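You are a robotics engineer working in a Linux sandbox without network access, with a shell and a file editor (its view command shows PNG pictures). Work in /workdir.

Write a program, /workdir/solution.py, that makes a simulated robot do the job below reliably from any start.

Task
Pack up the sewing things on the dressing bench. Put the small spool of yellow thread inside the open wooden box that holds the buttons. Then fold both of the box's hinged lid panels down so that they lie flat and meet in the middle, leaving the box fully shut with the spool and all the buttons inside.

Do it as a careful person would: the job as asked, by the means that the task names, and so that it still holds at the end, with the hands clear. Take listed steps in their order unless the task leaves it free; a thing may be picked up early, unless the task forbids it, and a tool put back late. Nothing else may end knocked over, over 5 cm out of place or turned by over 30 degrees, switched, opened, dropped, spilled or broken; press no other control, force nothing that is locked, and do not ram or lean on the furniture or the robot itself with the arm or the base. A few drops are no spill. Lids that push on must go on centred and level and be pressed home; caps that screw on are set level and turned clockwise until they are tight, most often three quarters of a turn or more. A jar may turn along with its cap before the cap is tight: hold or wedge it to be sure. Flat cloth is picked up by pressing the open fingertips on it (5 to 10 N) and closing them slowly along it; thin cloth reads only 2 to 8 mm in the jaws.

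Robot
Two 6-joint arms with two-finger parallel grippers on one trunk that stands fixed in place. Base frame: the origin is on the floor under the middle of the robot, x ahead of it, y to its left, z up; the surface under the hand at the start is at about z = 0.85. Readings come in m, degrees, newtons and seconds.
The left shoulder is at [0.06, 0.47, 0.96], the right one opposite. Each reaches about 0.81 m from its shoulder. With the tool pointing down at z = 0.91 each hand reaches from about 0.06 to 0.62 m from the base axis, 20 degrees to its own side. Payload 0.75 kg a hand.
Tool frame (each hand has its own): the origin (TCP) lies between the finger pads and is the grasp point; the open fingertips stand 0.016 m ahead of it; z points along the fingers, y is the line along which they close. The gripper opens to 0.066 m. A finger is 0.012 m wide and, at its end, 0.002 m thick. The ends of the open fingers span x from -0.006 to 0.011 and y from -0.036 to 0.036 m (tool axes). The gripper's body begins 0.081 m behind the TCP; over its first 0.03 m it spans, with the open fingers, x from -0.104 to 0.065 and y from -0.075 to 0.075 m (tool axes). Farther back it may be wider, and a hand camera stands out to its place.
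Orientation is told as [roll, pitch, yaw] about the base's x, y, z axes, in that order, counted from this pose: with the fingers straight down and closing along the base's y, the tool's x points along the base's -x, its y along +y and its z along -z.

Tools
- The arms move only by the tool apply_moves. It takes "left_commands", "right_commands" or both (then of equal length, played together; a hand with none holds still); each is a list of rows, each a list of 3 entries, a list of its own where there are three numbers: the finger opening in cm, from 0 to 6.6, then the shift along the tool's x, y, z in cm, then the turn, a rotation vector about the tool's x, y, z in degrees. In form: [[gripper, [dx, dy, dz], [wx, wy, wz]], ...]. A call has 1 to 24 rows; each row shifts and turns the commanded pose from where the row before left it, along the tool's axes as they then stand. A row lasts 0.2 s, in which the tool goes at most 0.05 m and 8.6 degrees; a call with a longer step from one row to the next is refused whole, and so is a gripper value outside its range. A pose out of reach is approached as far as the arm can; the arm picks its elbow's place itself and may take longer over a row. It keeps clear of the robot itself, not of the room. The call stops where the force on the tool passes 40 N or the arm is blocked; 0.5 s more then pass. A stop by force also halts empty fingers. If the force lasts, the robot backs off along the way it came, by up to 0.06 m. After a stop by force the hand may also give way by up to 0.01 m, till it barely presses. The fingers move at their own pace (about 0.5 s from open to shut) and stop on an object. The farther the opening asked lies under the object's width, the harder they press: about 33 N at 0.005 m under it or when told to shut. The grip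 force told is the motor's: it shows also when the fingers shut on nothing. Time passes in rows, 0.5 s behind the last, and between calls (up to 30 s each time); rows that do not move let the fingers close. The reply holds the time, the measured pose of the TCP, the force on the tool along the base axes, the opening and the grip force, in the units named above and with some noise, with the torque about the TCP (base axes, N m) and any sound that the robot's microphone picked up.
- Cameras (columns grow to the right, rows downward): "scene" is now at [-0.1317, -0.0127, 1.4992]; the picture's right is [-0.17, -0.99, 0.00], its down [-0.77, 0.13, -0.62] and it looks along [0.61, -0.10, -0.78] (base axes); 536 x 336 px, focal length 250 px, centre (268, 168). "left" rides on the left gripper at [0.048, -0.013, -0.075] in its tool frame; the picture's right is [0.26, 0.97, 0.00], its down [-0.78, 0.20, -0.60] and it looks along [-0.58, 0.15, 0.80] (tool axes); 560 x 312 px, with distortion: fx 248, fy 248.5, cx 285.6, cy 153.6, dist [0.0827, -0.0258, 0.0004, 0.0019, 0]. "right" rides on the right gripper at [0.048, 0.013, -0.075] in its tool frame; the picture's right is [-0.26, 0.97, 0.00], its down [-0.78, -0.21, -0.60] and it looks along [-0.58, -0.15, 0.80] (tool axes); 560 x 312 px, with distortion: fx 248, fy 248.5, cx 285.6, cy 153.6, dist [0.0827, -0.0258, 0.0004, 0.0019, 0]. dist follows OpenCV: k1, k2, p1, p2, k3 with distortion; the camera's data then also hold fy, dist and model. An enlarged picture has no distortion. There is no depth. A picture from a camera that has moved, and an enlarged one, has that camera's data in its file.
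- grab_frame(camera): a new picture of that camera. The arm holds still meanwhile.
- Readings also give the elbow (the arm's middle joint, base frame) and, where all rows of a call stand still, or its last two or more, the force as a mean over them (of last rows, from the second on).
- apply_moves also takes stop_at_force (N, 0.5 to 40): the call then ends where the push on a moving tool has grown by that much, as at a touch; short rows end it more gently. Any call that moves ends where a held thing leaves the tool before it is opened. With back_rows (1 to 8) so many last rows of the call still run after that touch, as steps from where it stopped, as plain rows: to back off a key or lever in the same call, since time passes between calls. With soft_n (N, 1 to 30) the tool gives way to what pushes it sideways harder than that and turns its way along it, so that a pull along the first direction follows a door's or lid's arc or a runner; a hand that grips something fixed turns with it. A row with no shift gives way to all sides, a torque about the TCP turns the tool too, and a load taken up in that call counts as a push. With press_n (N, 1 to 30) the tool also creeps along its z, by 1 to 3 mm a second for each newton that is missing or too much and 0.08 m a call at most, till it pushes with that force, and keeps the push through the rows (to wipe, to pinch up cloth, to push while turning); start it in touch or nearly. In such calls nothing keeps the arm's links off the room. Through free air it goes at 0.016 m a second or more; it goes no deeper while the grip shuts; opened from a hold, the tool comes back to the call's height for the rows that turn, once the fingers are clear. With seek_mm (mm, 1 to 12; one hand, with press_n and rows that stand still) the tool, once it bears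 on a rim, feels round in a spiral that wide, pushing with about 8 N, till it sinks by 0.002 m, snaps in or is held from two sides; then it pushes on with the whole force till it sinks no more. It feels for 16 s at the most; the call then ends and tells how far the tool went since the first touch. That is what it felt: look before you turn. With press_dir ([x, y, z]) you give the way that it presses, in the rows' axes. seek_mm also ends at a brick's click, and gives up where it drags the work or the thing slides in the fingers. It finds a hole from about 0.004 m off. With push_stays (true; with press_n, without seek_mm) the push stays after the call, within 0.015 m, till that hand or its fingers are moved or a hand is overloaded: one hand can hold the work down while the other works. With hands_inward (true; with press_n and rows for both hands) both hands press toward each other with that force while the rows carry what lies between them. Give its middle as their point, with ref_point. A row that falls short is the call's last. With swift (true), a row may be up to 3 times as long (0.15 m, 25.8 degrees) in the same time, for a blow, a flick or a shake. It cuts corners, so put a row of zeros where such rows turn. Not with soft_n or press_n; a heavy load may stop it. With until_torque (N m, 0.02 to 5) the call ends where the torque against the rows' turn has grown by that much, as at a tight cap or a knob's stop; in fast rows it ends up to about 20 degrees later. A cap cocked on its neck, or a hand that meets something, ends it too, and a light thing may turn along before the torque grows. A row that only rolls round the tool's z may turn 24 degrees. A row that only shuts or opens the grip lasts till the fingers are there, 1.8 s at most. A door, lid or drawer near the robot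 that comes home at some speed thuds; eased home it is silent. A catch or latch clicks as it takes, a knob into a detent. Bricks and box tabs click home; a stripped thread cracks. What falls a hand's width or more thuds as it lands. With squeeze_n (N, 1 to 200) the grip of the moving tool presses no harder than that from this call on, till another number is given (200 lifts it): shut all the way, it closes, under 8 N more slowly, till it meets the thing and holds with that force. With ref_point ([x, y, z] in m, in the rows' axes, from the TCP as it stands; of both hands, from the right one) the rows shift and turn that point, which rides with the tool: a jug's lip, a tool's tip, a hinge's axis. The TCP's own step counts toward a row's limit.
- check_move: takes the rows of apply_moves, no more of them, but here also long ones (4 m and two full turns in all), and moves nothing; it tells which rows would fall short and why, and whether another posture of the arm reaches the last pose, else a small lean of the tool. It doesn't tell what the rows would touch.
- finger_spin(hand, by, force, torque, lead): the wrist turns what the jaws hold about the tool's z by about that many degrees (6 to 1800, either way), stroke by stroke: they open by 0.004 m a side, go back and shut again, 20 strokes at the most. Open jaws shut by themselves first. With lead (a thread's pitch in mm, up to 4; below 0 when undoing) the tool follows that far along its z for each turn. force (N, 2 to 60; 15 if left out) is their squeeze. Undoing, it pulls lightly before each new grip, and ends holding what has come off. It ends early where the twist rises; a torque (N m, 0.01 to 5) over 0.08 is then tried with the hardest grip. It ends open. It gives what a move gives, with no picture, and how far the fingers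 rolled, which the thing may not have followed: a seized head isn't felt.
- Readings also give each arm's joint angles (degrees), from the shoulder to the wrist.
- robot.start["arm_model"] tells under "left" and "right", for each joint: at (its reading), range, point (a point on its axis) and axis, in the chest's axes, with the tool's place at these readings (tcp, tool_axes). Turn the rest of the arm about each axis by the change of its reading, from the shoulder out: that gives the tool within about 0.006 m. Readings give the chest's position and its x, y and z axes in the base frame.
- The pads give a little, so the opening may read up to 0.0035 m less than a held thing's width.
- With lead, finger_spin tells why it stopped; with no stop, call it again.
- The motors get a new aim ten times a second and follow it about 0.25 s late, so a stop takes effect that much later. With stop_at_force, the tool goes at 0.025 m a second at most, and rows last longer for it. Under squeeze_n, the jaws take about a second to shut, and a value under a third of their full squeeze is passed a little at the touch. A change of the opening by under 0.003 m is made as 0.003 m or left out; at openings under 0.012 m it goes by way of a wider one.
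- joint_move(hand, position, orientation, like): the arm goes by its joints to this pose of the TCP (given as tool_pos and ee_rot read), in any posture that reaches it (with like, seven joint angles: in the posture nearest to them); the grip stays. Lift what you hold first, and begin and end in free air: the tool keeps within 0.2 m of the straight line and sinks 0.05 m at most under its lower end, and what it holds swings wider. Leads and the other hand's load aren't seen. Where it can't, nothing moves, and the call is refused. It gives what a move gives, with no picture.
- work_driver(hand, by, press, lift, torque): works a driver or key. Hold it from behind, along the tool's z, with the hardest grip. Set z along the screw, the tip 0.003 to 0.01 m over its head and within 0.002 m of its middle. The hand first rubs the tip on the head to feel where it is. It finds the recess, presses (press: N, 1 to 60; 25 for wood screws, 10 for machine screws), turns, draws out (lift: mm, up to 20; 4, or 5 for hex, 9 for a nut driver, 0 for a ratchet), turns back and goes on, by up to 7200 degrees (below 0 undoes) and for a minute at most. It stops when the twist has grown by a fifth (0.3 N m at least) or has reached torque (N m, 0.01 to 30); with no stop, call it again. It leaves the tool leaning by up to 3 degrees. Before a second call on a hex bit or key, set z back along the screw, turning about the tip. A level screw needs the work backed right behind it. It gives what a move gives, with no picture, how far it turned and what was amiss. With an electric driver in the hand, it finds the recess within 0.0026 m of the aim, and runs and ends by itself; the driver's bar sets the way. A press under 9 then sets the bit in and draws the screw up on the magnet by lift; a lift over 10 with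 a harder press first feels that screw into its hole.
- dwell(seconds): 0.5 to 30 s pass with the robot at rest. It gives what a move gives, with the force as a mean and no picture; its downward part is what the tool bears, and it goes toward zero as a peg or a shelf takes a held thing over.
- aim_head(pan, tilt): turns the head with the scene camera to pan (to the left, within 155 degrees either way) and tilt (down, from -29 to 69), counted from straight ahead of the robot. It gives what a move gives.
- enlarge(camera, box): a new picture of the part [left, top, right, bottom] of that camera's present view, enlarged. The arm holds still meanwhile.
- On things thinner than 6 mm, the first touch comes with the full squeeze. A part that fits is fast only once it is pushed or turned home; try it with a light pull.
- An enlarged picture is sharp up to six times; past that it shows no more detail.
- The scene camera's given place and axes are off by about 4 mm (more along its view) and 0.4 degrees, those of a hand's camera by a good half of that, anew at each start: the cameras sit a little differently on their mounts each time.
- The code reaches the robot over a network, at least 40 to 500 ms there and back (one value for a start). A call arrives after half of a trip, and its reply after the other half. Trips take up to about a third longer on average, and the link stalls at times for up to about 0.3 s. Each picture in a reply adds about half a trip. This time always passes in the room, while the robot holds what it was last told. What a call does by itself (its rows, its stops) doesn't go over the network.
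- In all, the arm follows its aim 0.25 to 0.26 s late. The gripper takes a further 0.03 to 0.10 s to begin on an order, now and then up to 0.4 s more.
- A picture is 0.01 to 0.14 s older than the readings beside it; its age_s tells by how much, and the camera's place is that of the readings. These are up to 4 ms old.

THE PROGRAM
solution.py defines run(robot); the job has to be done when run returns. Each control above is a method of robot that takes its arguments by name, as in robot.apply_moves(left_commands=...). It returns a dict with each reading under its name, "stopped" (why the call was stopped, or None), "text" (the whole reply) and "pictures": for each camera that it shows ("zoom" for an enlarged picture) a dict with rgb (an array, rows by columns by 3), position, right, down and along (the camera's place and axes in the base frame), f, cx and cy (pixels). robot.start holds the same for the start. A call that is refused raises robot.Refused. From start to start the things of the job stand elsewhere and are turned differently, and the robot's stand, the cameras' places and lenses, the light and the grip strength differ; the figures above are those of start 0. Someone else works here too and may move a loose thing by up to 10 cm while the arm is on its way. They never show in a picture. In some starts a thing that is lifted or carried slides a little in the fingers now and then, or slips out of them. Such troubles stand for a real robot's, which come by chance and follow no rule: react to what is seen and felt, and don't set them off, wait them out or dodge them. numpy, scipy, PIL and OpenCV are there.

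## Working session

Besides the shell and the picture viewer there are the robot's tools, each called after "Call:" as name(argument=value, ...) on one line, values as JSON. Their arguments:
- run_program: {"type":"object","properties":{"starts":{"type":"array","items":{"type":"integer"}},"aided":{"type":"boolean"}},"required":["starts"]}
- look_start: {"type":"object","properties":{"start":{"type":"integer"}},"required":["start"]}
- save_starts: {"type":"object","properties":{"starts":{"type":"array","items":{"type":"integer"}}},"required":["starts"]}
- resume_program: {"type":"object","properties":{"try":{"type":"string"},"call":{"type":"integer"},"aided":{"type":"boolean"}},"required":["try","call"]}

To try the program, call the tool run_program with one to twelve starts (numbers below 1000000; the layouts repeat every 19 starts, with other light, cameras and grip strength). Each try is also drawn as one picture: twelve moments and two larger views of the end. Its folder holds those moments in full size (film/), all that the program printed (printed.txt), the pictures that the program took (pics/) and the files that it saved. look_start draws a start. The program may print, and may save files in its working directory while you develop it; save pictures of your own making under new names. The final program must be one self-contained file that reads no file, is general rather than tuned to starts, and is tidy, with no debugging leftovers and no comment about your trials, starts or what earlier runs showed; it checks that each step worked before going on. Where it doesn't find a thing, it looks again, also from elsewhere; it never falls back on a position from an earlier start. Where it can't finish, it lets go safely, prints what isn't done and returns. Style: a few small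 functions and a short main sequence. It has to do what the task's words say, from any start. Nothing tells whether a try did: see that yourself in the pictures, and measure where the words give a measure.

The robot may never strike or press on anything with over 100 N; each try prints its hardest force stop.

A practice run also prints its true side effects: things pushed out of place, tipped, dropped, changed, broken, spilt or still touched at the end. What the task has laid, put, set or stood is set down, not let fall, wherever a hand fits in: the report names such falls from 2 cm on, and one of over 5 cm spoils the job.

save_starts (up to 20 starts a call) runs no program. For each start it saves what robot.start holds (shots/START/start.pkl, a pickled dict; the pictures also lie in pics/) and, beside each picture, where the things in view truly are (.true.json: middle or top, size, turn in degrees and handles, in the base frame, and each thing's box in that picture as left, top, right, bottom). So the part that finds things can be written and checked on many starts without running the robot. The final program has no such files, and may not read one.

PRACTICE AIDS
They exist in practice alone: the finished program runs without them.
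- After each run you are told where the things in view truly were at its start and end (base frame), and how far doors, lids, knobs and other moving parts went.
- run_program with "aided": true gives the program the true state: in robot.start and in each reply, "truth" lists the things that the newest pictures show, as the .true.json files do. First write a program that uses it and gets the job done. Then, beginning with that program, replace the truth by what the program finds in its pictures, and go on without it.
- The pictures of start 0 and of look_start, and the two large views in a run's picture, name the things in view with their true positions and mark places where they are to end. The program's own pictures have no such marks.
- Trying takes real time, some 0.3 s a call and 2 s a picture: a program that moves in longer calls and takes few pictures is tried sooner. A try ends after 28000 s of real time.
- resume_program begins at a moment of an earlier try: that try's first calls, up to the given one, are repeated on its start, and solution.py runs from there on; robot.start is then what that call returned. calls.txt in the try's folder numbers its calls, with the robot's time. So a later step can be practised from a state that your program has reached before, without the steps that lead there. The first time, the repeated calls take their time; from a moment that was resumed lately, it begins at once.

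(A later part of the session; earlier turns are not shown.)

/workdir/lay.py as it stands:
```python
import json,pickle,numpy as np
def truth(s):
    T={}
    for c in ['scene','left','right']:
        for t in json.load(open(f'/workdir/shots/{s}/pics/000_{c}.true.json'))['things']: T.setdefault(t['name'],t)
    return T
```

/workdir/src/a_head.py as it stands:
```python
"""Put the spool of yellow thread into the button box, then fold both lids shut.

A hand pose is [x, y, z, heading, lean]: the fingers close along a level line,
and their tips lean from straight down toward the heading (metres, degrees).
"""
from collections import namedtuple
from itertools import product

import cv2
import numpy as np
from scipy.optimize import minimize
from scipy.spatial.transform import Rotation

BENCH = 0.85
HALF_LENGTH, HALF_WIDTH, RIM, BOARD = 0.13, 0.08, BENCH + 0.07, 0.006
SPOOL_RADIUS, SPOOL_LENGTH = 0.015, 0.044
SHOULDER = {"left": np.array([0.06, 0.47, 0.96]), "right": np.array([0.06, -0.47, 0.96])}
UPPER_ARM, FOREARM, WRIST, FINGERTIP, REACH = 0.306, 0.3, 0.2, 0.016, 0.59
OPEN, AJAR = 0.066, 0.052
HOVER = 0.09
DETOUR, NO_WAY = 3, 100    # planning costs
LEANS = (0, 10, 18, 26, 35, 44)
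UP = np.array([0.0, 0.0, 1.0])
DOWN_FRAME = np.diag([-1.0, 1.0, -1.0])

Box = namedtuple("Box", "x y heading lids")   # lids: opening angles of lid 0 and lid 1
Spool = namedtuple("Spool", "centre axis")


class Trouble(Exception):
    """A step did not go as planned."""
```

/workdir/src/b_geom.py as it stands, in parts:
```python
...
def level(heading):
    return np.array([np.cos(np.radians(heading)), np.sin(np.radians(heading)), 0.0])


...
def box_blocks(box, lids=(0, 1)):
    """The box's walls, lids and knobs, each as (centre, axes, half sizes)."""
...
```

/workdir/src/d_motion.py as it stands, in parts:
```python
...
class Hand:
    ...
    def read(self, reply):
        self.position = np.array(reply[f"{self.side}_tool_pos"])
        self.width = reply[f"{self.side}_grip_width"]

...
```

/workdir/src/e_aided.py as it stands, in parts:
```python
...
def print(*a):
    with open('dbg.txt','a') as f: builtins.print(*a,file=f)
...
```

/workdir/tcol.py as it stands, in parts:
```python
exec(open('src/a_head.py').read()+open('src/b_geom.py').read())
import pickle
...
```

View /workdir/pics/col.png

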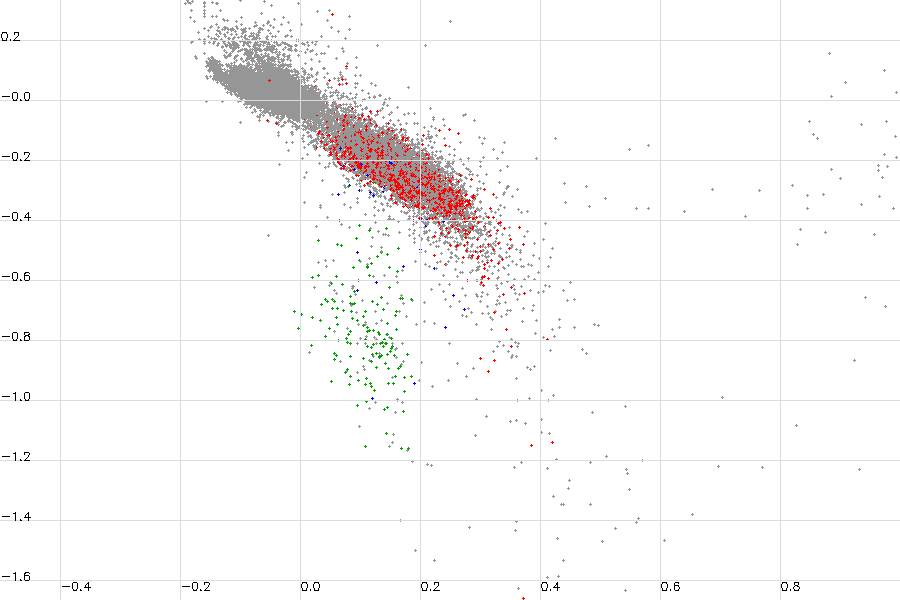

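```bash
cd /workdir/src; cat > c_vision.py <<'E'

# ---------------------------------------------------------------- seeing

class View:
    """A picture's colours, as log ratios to green, and its camera."""

    def __init__(self, picture):
        self.origin = picture["position"]
        self.axes = np.c_[picture["right"], picture["down"], picture["along"]]
        self.focal = np.array([picture["f"], picture.get("fy", picture["f"])])
        self.centre = np.array([picture["cx"], picture["cy"]]) - 0.5
        self.radial = picture.get("dist", (0, 0))[:2]
        logs = np.log(cv2.GaussianBlur(picture["rgb"].astype(np.float32), (0, 0), 0.7) + 4)
        self.colour = np.dstack([logs[..., 0] - logs[..., 1], logs[..., 2] - logs[..., 1], logs[..., 1]])
        self.size = np.array(logs.shape[1::-1])

    def pixels(self, points):
        local = (points - self.origin) @ self.axes
        flat = local[..., :2] / np.maximum(local[..., 2:], 0.01)
        square = np.minimum(np.sum(flat ** 2, axis=-1, keepdims=True), 2)
        return self.centre + self.focal * flat * (1 + self.radial[0] * square + self.radial[1] * square ** 2)

    def point_at(self, pixel, height):
        ray = self.axes @ np.r_[(pixel - self.centre) / self.focal, 1]
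        return self.origin + ray * (height - self.origin[2]) / min(ray[2], -0.01)

    def sample(self, image, points):
        columns, rows = np.moveaxis(self.pixels(points).astype(np.float32), -1, 0)
        return cv2.remap(image, columns, rows, cv2.INTER_LINEAR)

    def outline(self, solids, hiders=()):
        """The pixels that show the convex solids, less those that show the hiders."""
        mask = np.zeros(self.size[::-1], np.uint8)
        for value, group in ((1, solids), (0, hiders)):
            for points in group:
                corners = np.clip(self.pixels(points), -2000, 2000) * 16
                cv2.fillConvexPoly(mask, cv2.convexHull(corners.astype(np.int32)), value, shift=4)
        return mask


def grab(robot, camera):
    return View(robot.grab_frame(camera=camera)["pictures"][camera])


def close_up(robot, camera, view, point, radius):
    half = view.focal[0] * radius / np.linalg.norm(point - view.origin) * view.size / view.size[1]
    half = np.clip(half, view.size / 12, view.size / 2)
    middle = np.clip(view.pixels(point), half, view.size - half)
    frame = [int(edge) for edge in (*(middle - half), *(middle + half))]
    return View(robot.enlarge(camera=camera, box=frame)["pictures"]["zoom"])


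def match(evidence, mask):
    """Overlap, 0 to 1, of a drawn shape with the evidence (+1 for it, -1 against it, 0 unknown)."""
    support = np.maximum(evidence, 0)
    against = cv2.mean(support - evidence, mask)[0] * cv2.countNonZero(mask)
    return cv2.mean(support, mask)[0] * cv2.countNonZero(mask) / (support.sum() + against + 1)


def climb(score, start, steps, rounds):
    """(score, values) at the nearest peak, by ever finer steps along each value."""
    values, best = np.array(start, float), score(np.array(start, float))
    for scale in 0.5 ** np.arange(rounds):
        moves = [sign * scale * np.array(step) for step in steps for sign in (1, -1)]
        for _ in range(12):
            before = best
            for move in moves:
                trial = score(values + move)
                if trial > best:
                    values, best = values + move, trial
            if best == before:
                break
    return best, values


def bench_colour(view):
    """The commonest colour along the front of the bench."""
    colours = view.sample(view.colour, GRID[(GRID[:, 0, 0] > 0.28) & (GRID[:, 0, 0] < 0.46)]).reshape(-1, 3)
    colours = colours[colours[:, 2] > np.percentile(colours[:, 2], 90) - 0.6]
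    middle = np.median(colours, axis=0)
    for radius in (0.15, 0.1, 0.07):
        middle = np.median(colours[np.linalg.norm((colours - middle)[:, :2], axis=1) < radius], axis=0)
    return middle


def wood_evidence(view, bench):
    red, blue, light = np.moveaxis(view.colour - bench, -1, 0)
    warmth = 0.7 * red - 0.7 * blue
    wood = np.clip((warmth - 0.16) / 0.06, -1, 1)
    wood[np.abs(red + 0.6 * blue) > 0.25] = -1
    return np.where((light < -1.6) | (warmth < -0.12), 0, wood).astype(np.float32)


def box_outline(view, box):
    corners = np.array(list(product((-1, 1), repeat=3)))
    solids = [centre + corners * half @ axes.T for centre, axes, half in box_blocks(box)]
    return view.outline([np.vstack(solids[:4]), *solids[4:]])


def fit_box(view, evidence, guesses, rounds):
    """(overlap, box) for the place and heading that fit best."""
    def score(values):
        return match(evidence, box_outline(view, Box(*values, guesses[0].lids)))
    steps = np.diag([0.016, 0.016, 6])
    rough = [climb(score, guess[:3], steps, 1) for guess in guesses]
    overlap, values = climb(score, max(rough, key=lambda fit: fit[0])[1], steps / 2, rounds)
    return overlap, Box(*values, guesses[0].lids)


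def largest_wood(view, evidence):
    wood = cv2.morphologyEx((evidence > 0).astype(np.uint8), cv2.MORPH_OPEN, np.ones((3, 3)))
    wood &= view.outline([np.array(list(product((0.1, 0.62), (-0.55, 0.55), (BENCH, RIM + 0.1))))])
    _, labels, stats, middles = cv2.connectedComponentsWithStats(wood)
    largest = 1 + np.argmax(stats[1:, cv2.CC_STAT_AREA])
    return middles[largest]


def thread_evidence(view):
    red, blue, light = np.moveaxis(view.colour, -1, 0)
    yellow = np.clip((-blue - 2 * red - 0.22) / 0.08, -1, 1)
    return np.where((red > 0) & (blue < -0.5) & (light > 2.9), yellow, -1).astype(np.float32)


def thread_outline(view, spool):
    """The part of the thread that the spool's near flange leaves in sight."""
    axis = spool.axis * np.sign((view.origin - spool.centre) @ spool.axis)
    across = np.linalg.svd(axis[None])[2][1:]
    turns = np.radians(np.arange(0, 360, 20))
    ring = np.c_[np.cos(turns), np.sin(turns)] @ across

    def drum(radius, *ends):
        return np.vstack([spool.centre + radius * ring + end * axis for end in ends])
    return view.outline([drum(THREAD_RADIUS, -THREAD_LENGTH / 2, THREAD_LENGTH / 2)],
                        [drum(SPOOL_RADIUS, THREAD_LENGTH / 2, SPOOL_LENGTH / 2)])


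def fit_spool(view, pixel, ground, slack):
    """(overlap, spool), standing or lying, near the pixel; its height is known to within the slack."""
    evidence = thread_evidence(view)
    start = view.point_at(pixel, ground + SPOOL_RADIUS)
    around = view.outline([start + 0.04 * np.array(list(product((-1, 1), repeat=3)))])
    evidence[around == 0] = -1
    ray = (start - view.origin) / np.linalg.norm(start - view.origin)
    steps = np.zeros((4, 4))
    steps[:3, :3], steps[3, 3] = np.linalg.svd(ray[None])[2] * [[0.008], [0.004], [0.004]], 16

    def fit(lying, values, rounds):
        rest = ground + (SPOOL_RADIUS if lying else SPOOL_LENGTH / 2)

        def spool(values):
            return Spool(values[:3], level(values[3]) if lying else UP)

        def score(values):
            doubt = 0.03 * ((values[2] - rest) / slack) ** 2
            return match(evidence, thread_outline(view, spool(values))) - doubt
        overlap, values = climb(score, values, steps[:3 + lying], rounds)
        return overlap, spool(values), lying, values
    starts = [(False, np.r_[view.point_at(pixel, ground + 0.012) + 0.01 * UP, 0])]
    starts += [(True, np.r_[start, heading]) for heading in (0, 45, 90, 135)]
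    rough = sorted((fit(*start, 2) for start in starts), key=lambda fit: -fit[0])
    fine = [fit(*next(one[2:] for one in rough if one[2] == lying), 4) for lying in (False, True)]
    FITS.append([f[0] for f in fine])
    return max(fine, key=lambda fit: fit[0])[:2]


def yellow_patches(view):
    """Middles of the yellow patches that lie on the bench and could be the spool, by their size."""
    yellow = cv2.morphologyEx((thread_evidence(view) > 0).astype(np.uint8), cv2.MORPH_CLOSE, np.ones((3, 3)))
    _, _, stats, middles = cv2.connectedComponentsWithStats(yellow)
    patches = []
    for area, middle in zip(stats[1:, cv2.CC_STAT_AREA], middles[1:]):
        point = view.point_at(middle, BENCH + SPOOL_RADIUS)
        area = area * ((point - view.origin) @ view.axes[:, 2] / view.focal[0]) ** 2
        if 0.12 < point[0] < 0.7 and abs(point[1]) < 0.8 and 6e-5 < area < 2.5e-3:
            patches.append((area, middle))
    return [middle for _, middle in sorted(patches, key=lambda patch: -patch[0])]

FITS=[]
E
python3 - <<'E'
s=open('a_head.py').read()
s=s.replace('SHOULDER =','THREAD_RADIUS, THREAD_LENGTH = 0.013, 0.034\nSHOULDER =',1)
s=s.replace('\nBox =','GRID = np.dstack(np.mgrid[0.1:0.7:0.005, -0.7:0.7:0.005, BENCH:1:1][..., 0])   # points on the bench\n\nBox =',1)
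s=s.replace('from scipy.optimize import minimize\n','')
open('a_head.py','w').write(s)
E
cd ..; cat > tvis.py <<'E'
import sys,time,pickle
exec(''.join(open(f'src/{f}.py').read() for f in('a_head','b_geom','c_vision')))
from lay import truth
np.set_printoptions(precision=1,suppress=True,linewidth=200)
ims=[];E=[]
for s in range(57):
    pic=pickle.load(open(f'shots/{s}/start.pkl','rb'))['pictures']['scene'];T=truth(s);t0=time.time()
    v=View(pic);bc=bench_colour(v);ev=wood_evidence(v,bc)
    p=v.point_at(largest_wood(v,ev),RIM)
    ev*=v.outline([p+np.array(list(product((-.22,.22),(-.22,.22),(-.07,.13))))])
    o,box=fit_box(v,ev,[Box(p[0],p[1],h,(100,100)) for h in range(0,180,20)],4)
    b=T['button box'];e=[(box.x-b['centre'][0])*1e3,(box.y-b['centre'][1])*1e3,(box.heading-b['yaw']+90)%180-90];E.append(e+[o])
    pa=[v.point_at(m,.865) for m in yellow_patches(v)]
    d=[np.linalg.norm(q-T['thread spool']['centre']) for q in pa] if 'thread spool' in T else None
    if o<0.8 or max(abs(e[0]),abs(e[1]))>12 or abs(e[2])>2.5 or not d or d[0]>0.03 or len(d)>2: print(s,round(o,2),np.array(e),None if d is None else np.array(d)*1e3,round(time.time()-t0,1))
    im=np.dstack([(ev*120+128).astype(np.uint8)]*3);c,_=cv2.findContours(box_outline(v,box),cv2.RETR_LIST,cv2.CHAIN_APPROX_NONE);cv2.drawContours(im,c,-1,(0,0,255));im[thread_evidence(v)>0]=(0,200,0)
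    m=np.clip(v.pixels(p).astype(int),[110,80],[536-130,336-80]);ims.append(im[m[1]-80:m[1]+80,m[0]-110:m[0]+130])
E=np.array(E);print(E.mean(0),E.std(0),np.abs(E).max(0),E[:,3].min())
cv2.imwrite('pics/v.png',np.vstack([np.hstack(ims[i:i+6]) for i in range(0,30,6)]))
E
python3 tvis.py
```

```text
0 0.86 [6.8 1.6 0.4] [624.8 325.  971.5 336.4  12.8 179.1] 0.3
2 0.9 [-1.6  2.  -0.1] [ 11.2 931.9 316.3] 0.3
3 0.84 [  2.9 -10.8   5.6] [ 12.  255.2 247.1 270.3 906.9 278.9 278.2] 0.2
6 0.87 [3.3 2.1 0.2] [  9.2 135.7 429.8 379.8 355.7 844.6] 0.2
7 0.86 [-0.3 -5.6  0. ] [215.3 475.3 844.1   8.5 359.3 431.  248.  781.  324.9 243.1 404.  619.9] 0.3
8 0.85 [ 4.5 -0.9  0. ] [  9.5 140.8 131.9] 0.3
11 0.93 [ 2.2 -7.3 -0.1] [ 12.5 329.8 388.7] 0.2
12 0.9 [ 0.2 -1.8  0.1] [  7.6 274.6 650.1] 0.3
13 0.89 [ 6.1  1.7 -0.9] [  8.9 295.4 997.6] 0.3
14 0.94 [-2.   6.1 -1. ] [ 263.8  273.   603.4   10.2  946.3 1023.1  204.6] 0.3
15 0.88 [-2.8  0.9 -0.5] [471.9   8.3 414.2 242.3 239.6 240.3 399.8] 0.3
16 0.88 [-3.4 -6.7  1. ] [  8.1 467.9 289.3 346.  407.9] 0.3
18 0.88 [2.  1.4 0. ] [ 10.  244.6 535.  605.2 196.5 290.5 986.7 226.6 889.7 211.4] 0.3
19 0.87 [-5.8 -4.1 -0.5] [ 350.4  334.9   13.1  591.4  648.8 1012.1  921.2] 0.3
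20 0.9 [14.8  1.2  0.4] [ 12.6 320.1] 0.3
21 0.87 [  2.  -12.3  -0.2] [10.4] 0.3
22 0.9 [4.3 1.6 0.1] [ 251.2    8.5  269.3  282.2  212.4  280.1  241.9  565.4  210.2 1007.   524.4  631.9  909.9  596.5  535.6  921.2  812.5] 0.3
23 0.9 [ 0.8 -6.6  0.2] [  8.6 345.4 560.2] 0.4
25 0.85 [ 1.1 -0.   0.5] [428.6 141.9 378.5 817.7   9.5 193.7 746.6 571.4 200.9] 0.4
26 0.86 [-4.1  5.2 -0.6] [372.2 493.3 243.1  20.  221.2 798.9 890.5 247.5] 0.3
33 0.93 [10.3 -1.4 -0.5] [260.3  12.7 232.1 291.8 922.8 550. ] 0.2
34 0.9 [-7.3 -9.7  0. ] [  9.6 470.1 422.2 237.6 822.7 457.6 245.4 729.  392.5 505.8 243. ] 0.3
36 0.87 [-6.8 -6.5  1.1] [ 16.3 517.8 496.8] 0.3
37 0.85 [ 1.8  2.  -2. ] [  9.7 203.9 613.4 212.7 912.8 147.6 289.5 263.1 892.7 257.4] 0.3
38 0.89 [-3.5 -1.8  0.1] [ 346.5    8.6  600.9  313.9  353.2  657.7 1021.7  930.1] 0.3
41 0.89 [ 3.2 -2.4  4. ] [ 11.1 243.9 252.1 262.6 204.4] 0.2
44 0.83 [  1.3 -10.9  -1. ] [  9.9 392.9 829.7 143.7 366.5 731.8 457.5 140.1 141.5] 0.3
45 0.88 [-0.  -2.7 -0.2] [388.    7.1 216.2 233.8 475.1 443.2 525.9 888.  794.3] 0.3
49 0.91 [ 2.  -1.2 -0.5] [  9.3 317.8 327.6] 0.2
51 0.89 [3.  2.  0.6] [  8.7 300.7 375.7] 0.3
52 0.95 [-4.2  0.4 -1. ] [269.2 250.4   7.3 578.1 300.1 643.1 917.3 939.3] 0.2
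53 0.86 [-1.8 -1.5 -0.5] [450.7 464.4 249.7  11.9 246.2 404.3 763.7] 0.3
54 0.89 [4.1 1.6 0. ] [   7.9  312.  1102.7] 0.3
56 0.89 [-0.1 -3.9  0.5] [  9.7 228.8 198.2 258.2 302.  525.3] 0.3
[ 0.6 -2.3  0.2  0.9] [4.6 4.2 1.2 0. ] [14.8 12.3  5.6  0.9] 0.8295713663101196
```

View /workdir/pics/v.png

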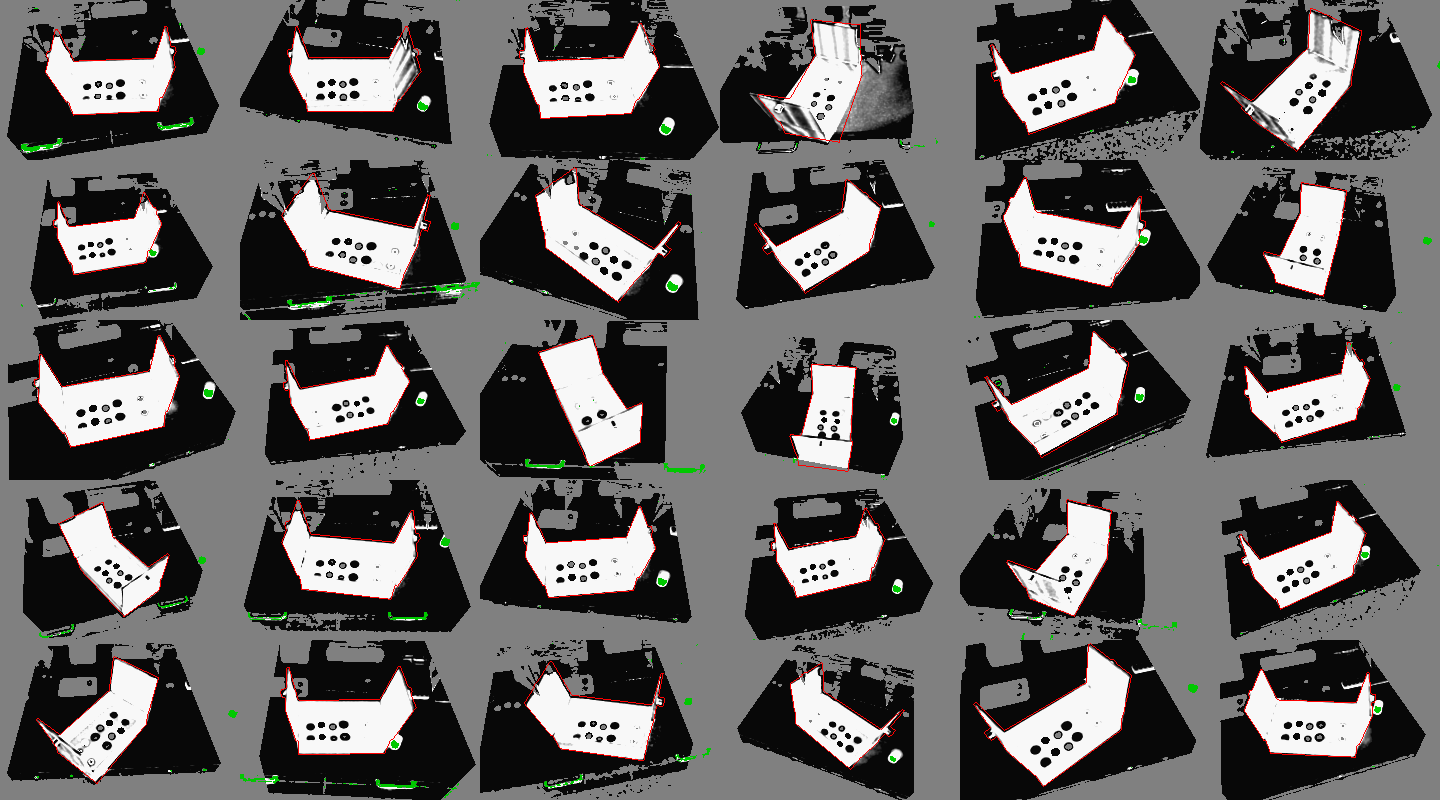

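```bash
cd /workdir/src && ls -la . .. && cat a_head.py b_geom.py
```

```text
.:
total 48
drwxr-xr-x 2 agent agent  4096 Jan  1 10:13 .
drwxr-xr-x 7 agent agent  4096 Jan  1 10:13 ..
-rw-r--r-- 1 agent agent  1206 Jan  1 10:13 a_head.py
-rw-r--r-- 1 agent agent 10268 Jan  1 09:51 b_geom.py
-rw-r--r-- 1 agent agent  8401 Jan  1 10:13 c_vision.py
-rw-r--r-- 1 agent agent  3289 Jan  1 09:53 d_motion.py
-rw-r--r-- 1 agent agent  4153 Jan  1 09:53 e_aided.py

..:
total 72
drwxr-xr-x  7 agent agent  4096 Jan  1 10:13 .
drwxr-xr-x 22 root  root   4096 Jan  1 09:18 ..
-rw-r--r--  1 agent agent   222 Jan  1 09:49 lay.py
drwxr-xr-x  2 agent agent  4096 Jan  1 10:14 pics
-rw-r--r--  1 agent agent  1457 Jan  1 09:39 probe_lib.py
drwxr-xr-x 10 agent agent  4096 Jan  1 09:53 runs
drwxr-xr-x 59 agent agent  4096 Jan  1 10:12 shots
-rw-r--r--  1 agent agent 18807 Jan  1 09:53 solution.py
drwxr-xr-x  2 agent agent  4096 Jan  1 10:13 src
drwxr-xr-x  3 agent agent  4096 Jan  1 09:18 start0
-rw-r--r--  1 agent agent   944 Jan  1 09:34 tab.py
-rw-r--r--  1 agent agent  2192 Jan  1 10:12 tcol.py
-rw-r--r--  1 agent agent   759 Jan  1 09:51 tplan.py
-rw-r--r--  1 agent agent  1524 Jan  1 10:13 tvis.py
"""Put the spool of yellow thread into the button box, then fold both lids shut.

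A hand pose is [x, y, z, heading, lean]: the fingers close along a level line,
and their tips lean from straight down toward the heading (metres, degrees).
"""
from collections import namedtuple
from itertools import product

import cv2
import numpy as np
from scipy.spatial.transform import Rotation

BENCH = 0.85
HALF_LENGTH, HALF_WIDTH, RIM, BOARD = 0.13, 0.08, BENCH + 0.07, 0.006
SPOOL_RADIUS, SPOOL_LENGTH = 0.015, 0.044
THREAD_RADIUS, THREAD_LENGTH = 0.013, 0.034
SHOULDER = {"left": np.array([0.06, 0.47, 0.96]), "right": np.array([0.06, -0.47, 0.96])}
UPPER_ARM, FOREARM, WRIST, FINGERTIP, REACH = 0.306, 0.3, 0.2, 0.016, 0.59
OPEN, AJAR = 0.066, 0.052
HOVER = 0.09
DETOUR, NO_WAY = 3, 100    # planning costs
LEANS = (0, 10, 18, 26, 35, 44)
UP = np.array([0.0, 0.0, 1.0])
DOWN_FRAME = np.diag([-1.0, 1.0, -1.0])
GRID = np.dstack(np.mgrid[0.1:0.7:0.005, -0.7:0.7:0.005, BENCH:1:1][..., 0])   # points on the bench

Box = namedtuple("Box", "x y heading lids")   # lids: opening angles of lid 0 and lid 1
Spool = namedtuple("Spool", "centre axis")


class Trouble(Exception):
    """A step did not go as planned."""


# ---------------------------------------------------------------- shapes

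def level(heading):
    return np.array([np.cos(np.radians(heading)), np.sin(np.radians(heading)), 0.0])


def tool_frames(poses):
    poses = np.atleast_2d(poses)
    angles = np.c_[-poses[:, 4], poses[:, 3]]
    return Rotation.from_euler("yz", angles, degrees=True).as_matrix() @ DOWN_FRAME


def backed_off(pose, distance):
    return np.r_[pose[:3] - distance * tool_frames(pose)[0, :, 2], pose[3:]]


def lid_frame(box, lid, angle):
    """The hinge's middle, and axes toward the free edge, along the hinge and off the outer face."""
    out = level(box.heading + 180 * lid)
    sin, cos = np.sin(np.radians(angle)), np.cos(np.radians(angle))
    hinge = np.array([box.x, box.y, RIM]) + HALF_LENGTH * out
    return hinge, np.c_[sin * UP - cos * out, np.cross(out, UP), cos * UP + sin * out]


def box_blocks(box, lids=(0, 1)):
    """The box's walls, lids and knobs, each as (centre, axes, half sizes)."""
    axes = np.c_[level(box.heading), level(box.heading + 90), UP]
    middle, height = np.array([box.x, box.y, (BENCH + RIM) / 2]), (RIM - BENCH) / 2
    blocks = []
    for axis, sign in product((0, 1), (1, -1)):
        half = np.array([HALF_LENGTH, HALF_WIDTH, height])
        centre = middle + sign * (half[axis] - BOARD / 2) * axes[:, axis]
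        half[axis] = BOARD / 2
        blocks.append((centre, axes, half))
    for lid in lids:
        hinge, frame = lid_frame(box, lid, box.lids[lid])
        half = np.array([HALF_LENGTH / 2, HALF_WIDTH, BOARD / 2])
        blocks.append((hinge + frame @ [half[0], 0, half[2]], frame, half))
        blocks.append((hinge + frame @ [0.11, 0, 0.015], frame, np.full(3, 0.008)))
    return blocks


def inside(box, point):
    offset = point - [box.x, box.y, 0]
    return (abs(offset @ level(box.heading)) < HALF_LENGTH
            and abs(offset @ level(box.heading + 90)) < HALF_WIDTH)


def distance_to(blocks, points):
    gaps = [np.abs((points - centre) @ axes) - half for centre, axes, half in blocks]
    return np.min([np.linalg.norm(np.maximum(gap, 0), axis=-1) for gap in gaps], axis=0)


def hand_balls(opening, holding):
    """Balls (x, y, z, radius) in the tool frame that cover the gripper and what it holds."""
    rods = [((0, 0, -0.11, 0.035), (0, 0, -WRIST, 0.04), 4)]
    for side in (1, -1):
        y = side * opening / 2
        for tip, root in ((0.009, 0.015), (-0.004, -0.015)):
            rods.append(((tip, y, 0.014, 0.003), (root, y + side * 0.014, -0.055, 0.013), 7))
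        rods += [((side * 0.01, -0.062, -0.088, 0.017), (side * 0.01, 0.062, -0.088, 0.017), 7),
                 ((0.025, 0, -0.085, 0.013), (0.053, side * 0.013, -0.08, 0.013), 2),
                 ((-0.035, 0, -0.12, 0.025), (-0.085, side * 0.005, -0.125, 0.028), 3)]
    if holding:
        rods.append(((0, 0, 0, 0.02), (0, 0, 0.014, 0.022), 2))
    return np.vstack([np.linspace(*rod) for rod in rods])


# ---------------------------------------------------------------- planning

def bearing(side, point):
    offset = np.asarray(point)[..., :2] - SHOULDER[side][:2]
    return np.degrees(np.arctan2(offset[..., 1], offset[..., 0]))


def arm_posture(side, poses):
    """Wrist and elbow for each pose, and whether the joints get there with some to spare."""
    frames = tool_frames(poses)
    wrist = poses[:, :3] - WRIST * frames[:, :, 2]
    span = np.linalg.norm(wrist - SHOULDER[side], axis=1, keepdims=True)
    along = (wrist - SHOULDER[side]) / span
    hinge = np.cross(UP, along) / np.hypot(along[:, :1], along[:, 1:2])
    part = (span ** 2 + UPPER_ARM ** 2 - FOREARM ** 2) / (2 * span)
    rise = np.sqrt(np.maximum(UPPER_ARM ** 2 - part ** 2, 0))
    elbow = SHOULDER[side] + part * along + rise * np.cross(along, hinge)
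    bend = np.sum((wrist - elbow) * frames[:, :, 2], axis=1) / FOREARM
    twist = np.abs(poses[:, 3] - bearing(side, wrist))
    fine = (span[:, 0] < REACH) & (span[:, 0] > 0.2) & (bend > -0.53) & (bend < 0.95) & (twist < 140)
    return wrist, elbow, fine


def risks(side, poses, blocks, opening, holding=False):
    """For each pose a cost that grows near an obstacle, and jumps at a touch or out of reach."""
    wrist, elbow, fine = arm_posture(side, poses)
    balls = hand_balls(opening, holding)
    hand = poses[:, None, :3] + balls[:, :3] @ tool_frames(poses).transpose(0, 2, 1)
    forearm = np.linspace(wrist, elbow, 9, axis=1)
    body = balls[:, 2] < -0.04
    room = np.min([(distance_to(blocks, hand) - balls[:, 3]).min(axis=1),
                   distance_to(blocks, forearm).min(axis=1) - 0.04,
                   (hand[:, body, 2] - balls[body, 3]).min(axis=1) - BENCH], axis=0)
    return (np.maximum(0.035 - room, 0) / 0.015) ** 2 + NO_WAY * (room < 0.003) + NO_WAY * ~fine


def within_reach(side, pose):
    """The pose, leaning as much more as it takes for the arm to get there."""
    poses = pose + np.outer(np.arange(0, 60, 2), [0, 0, 0, 0, 1])
    wrist, _, fine = arm_posture(side, poses)
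    return poses[np.argmax(fine & (np.linalg.norm(wrist - SHOULDER[side], axis=1) < REACH - 0.008))]


def in_steps(way, stride):
    """Poses along the way, at most the stride and 7 degrees apart."""
    poses = [way[0]]
    for a, b in zip(way, way[1:]):
        count = max(np.linalg.norm((b - a)[:3]) / stride, np.linalg.norm((b - a)[3:]) / 7)
        poses += list(np.linspace(a, b, int(np.ceil(count)) + 1)[1:])
    return np.array(poses)


def plan_route(side, start, goal, box, opening, holding=False):
    """A short, low way from start to goal that stays clear of the box, over it or round it."""
    blocks, best = box_blocks(box), (np.inf, None)
    middle = (start + goal) / 2
    detours = [np.array([box.x, box.y]) + radius * level(box.heading + turn)[:2]
               for radius, turn in product((0.19, 0.26), range(0, 360, 30))]
    for height, xy, ahead in product((0.93, 1.01, 1.06, 1.12), [middle[:2]] + detours, (0, 1)):
        via = np.r_[xy, 0, bearing(side, xy), 0] if ahead else np.r_[xy, 0, middle[3:]]
        stops = [np.r_[stop[:2], max(stop[2], height), stop[3:]] for stop in (start, via, goal)]
        if height < 1 and max(start[2], goal[2]) > 1:
            continue
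        stops[1][2] = max(height, min(start[2], goal[2]))
        way = [start] + [within_reach(side, stop) for stop in stops] + [goal]
        cost = np.linalg.norm(np.diff(way, axis=0) * [20, 20, 40, 0.01, 0.02], axis=1).sum()
        if holding:
            cost += 60 * max(min(start[0], goal[0]) - xy[0], 0)
        if cost < best[0]:
            cost += risks(side, in_steps(way, 0.02)[1:], blocks, opening, holding).sum()
            best = min(best, (cost, way), key=lambda option: option[0])
    return best[1][1:]


def rate_holds(side, points, box, axis=UP, holding=False):
    """For each lean, the best (cost, pose) in which to take or leave the spool at one of the points."""
    options = []
    for lean in LEANS:
        poses = []
        for point in points:
            ahead = bearing(side, point)
            if axis[2] > 0.5:
                turns = np.arange(-135, 136, 15)
            else:
                turns = (np.degrees(np.arctan2(axis[1], axis[0])) - ahead) % 90 + np.arange(-180, 180, 90)
            poses += [[*point, ahead + turn, lean] for turn in turns]
        poses = np.array(poses)
        back = np.c_[tool_frames(poses)[:, :, 2], np.zeros((len(poses), 2))]
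        cost = np.max([risks(side, poses - distance * back, box_blocks(box), AJAR, holding)
                       for distance in np.linspace(0, HOVER, 4)], axis=0)
        cost += ((poses[:, 3] - bearing(side, poses)) / 150) ** 2 + (lean / 60) ** 2
        options.append((cost.min(), poses[cost.argmin()]))
    return options


def best_pair(takes, leaves):
    """The cheapest (cost, side, take pose, leave pose) with one hand and one lean."""
    return min(((take[0] + leave[0], side, take[1], leave[1])
                for side in SHOULDER for take, leave in zip(takes[side], leaves[side])),
               key=lambda option: option[0])


def plan_transfer(spool, box, bare):
    """(side, take pose, leave pose, into the box?): straight in, or first to a handier spot."""
    grip = max(spool.centre[2] + 0.008, BENCH + 0.022)
    takes = {side: rate_holds(side, [np.r_[spool.centre[:2], grip]], box, spool.axis)
             for side in SHOULDER}
    grip -= BOARD * inside(box, spool.centre)
    spots = [np.array([box.x, box.y, grip + BOARD]) + along * level(box.heading)
             for along in (0, 0.036, -0.036, 0.072, -0.072)]
    leaves = {side: rate_holds(side, spots, box, holding=True) for side in SHOULDER}
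    options = [(*best_pair(takes, leaves), True)]
    for xy in bare if options[0][0] > DETOUR else []:
        holds = {side: rate_holds(side, [np.r_[xy, grip]], box) for side in SHOULDER}
        cost, *first = best_pair(takes, holds)
        cost += DETOUR + best_pair(holds, leaves)[0] + np.linalg.norm(xy - spool.centre[:2])
        options.append((cost, *first, False))
    cost, *plan = min(options, key=lambda option: option[0])
    if cost > NO_WAY:
        raise Trouble("no hand can get at the spool")
    return plan


def plan_lid(side, box, lid):
    """(cost, way) for the shut fingertips to come behind a lid and fold it down beside its knob."""
    hinge, frame = lid_frame(box, lid, 0)
    beside = 0.045 * np.sign((SHOULDER[side] - hinge) @ frame[:, 1])
    angles = np.linspace(box.lids[lid] + 10, 8, 12)
    best = (np.inf, None)
    for gap, turn in product((0.025, 0.045, 0.065, 0.085), (0, -30, 30, -60, 60)):
        tips = [hinge + lid_frame(box, lid, angle)[1] @ [0.103, beside, BOARD] for angle in angles]
        tips.insert(0, tips[0] + gap * lid_frame(box, lid, min(angles[0], 90))[1][:, 2])
        way = np.array([within_reach(side, np.r_[tip + FINGERTIP * UP, bearing(side, tip) + turn, 0])
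                        for tip in tips])
        way[:, :3] -= FINGERTIP * (tool_frames(way)[:, :, 2] + UP)
        cost = (risks(side, way[:1], box_blocks(box), 0)[0]
                + risks(side, way, box_blocks(box, [1 - lid]), 0).max()
                + (way[:, 4].max() / 25) ** 2 + (turn / 60) ** 2 + 5 * gap)
        best = min(best, (cost, list(way)), key=lambda option: option[0])
    return best
```

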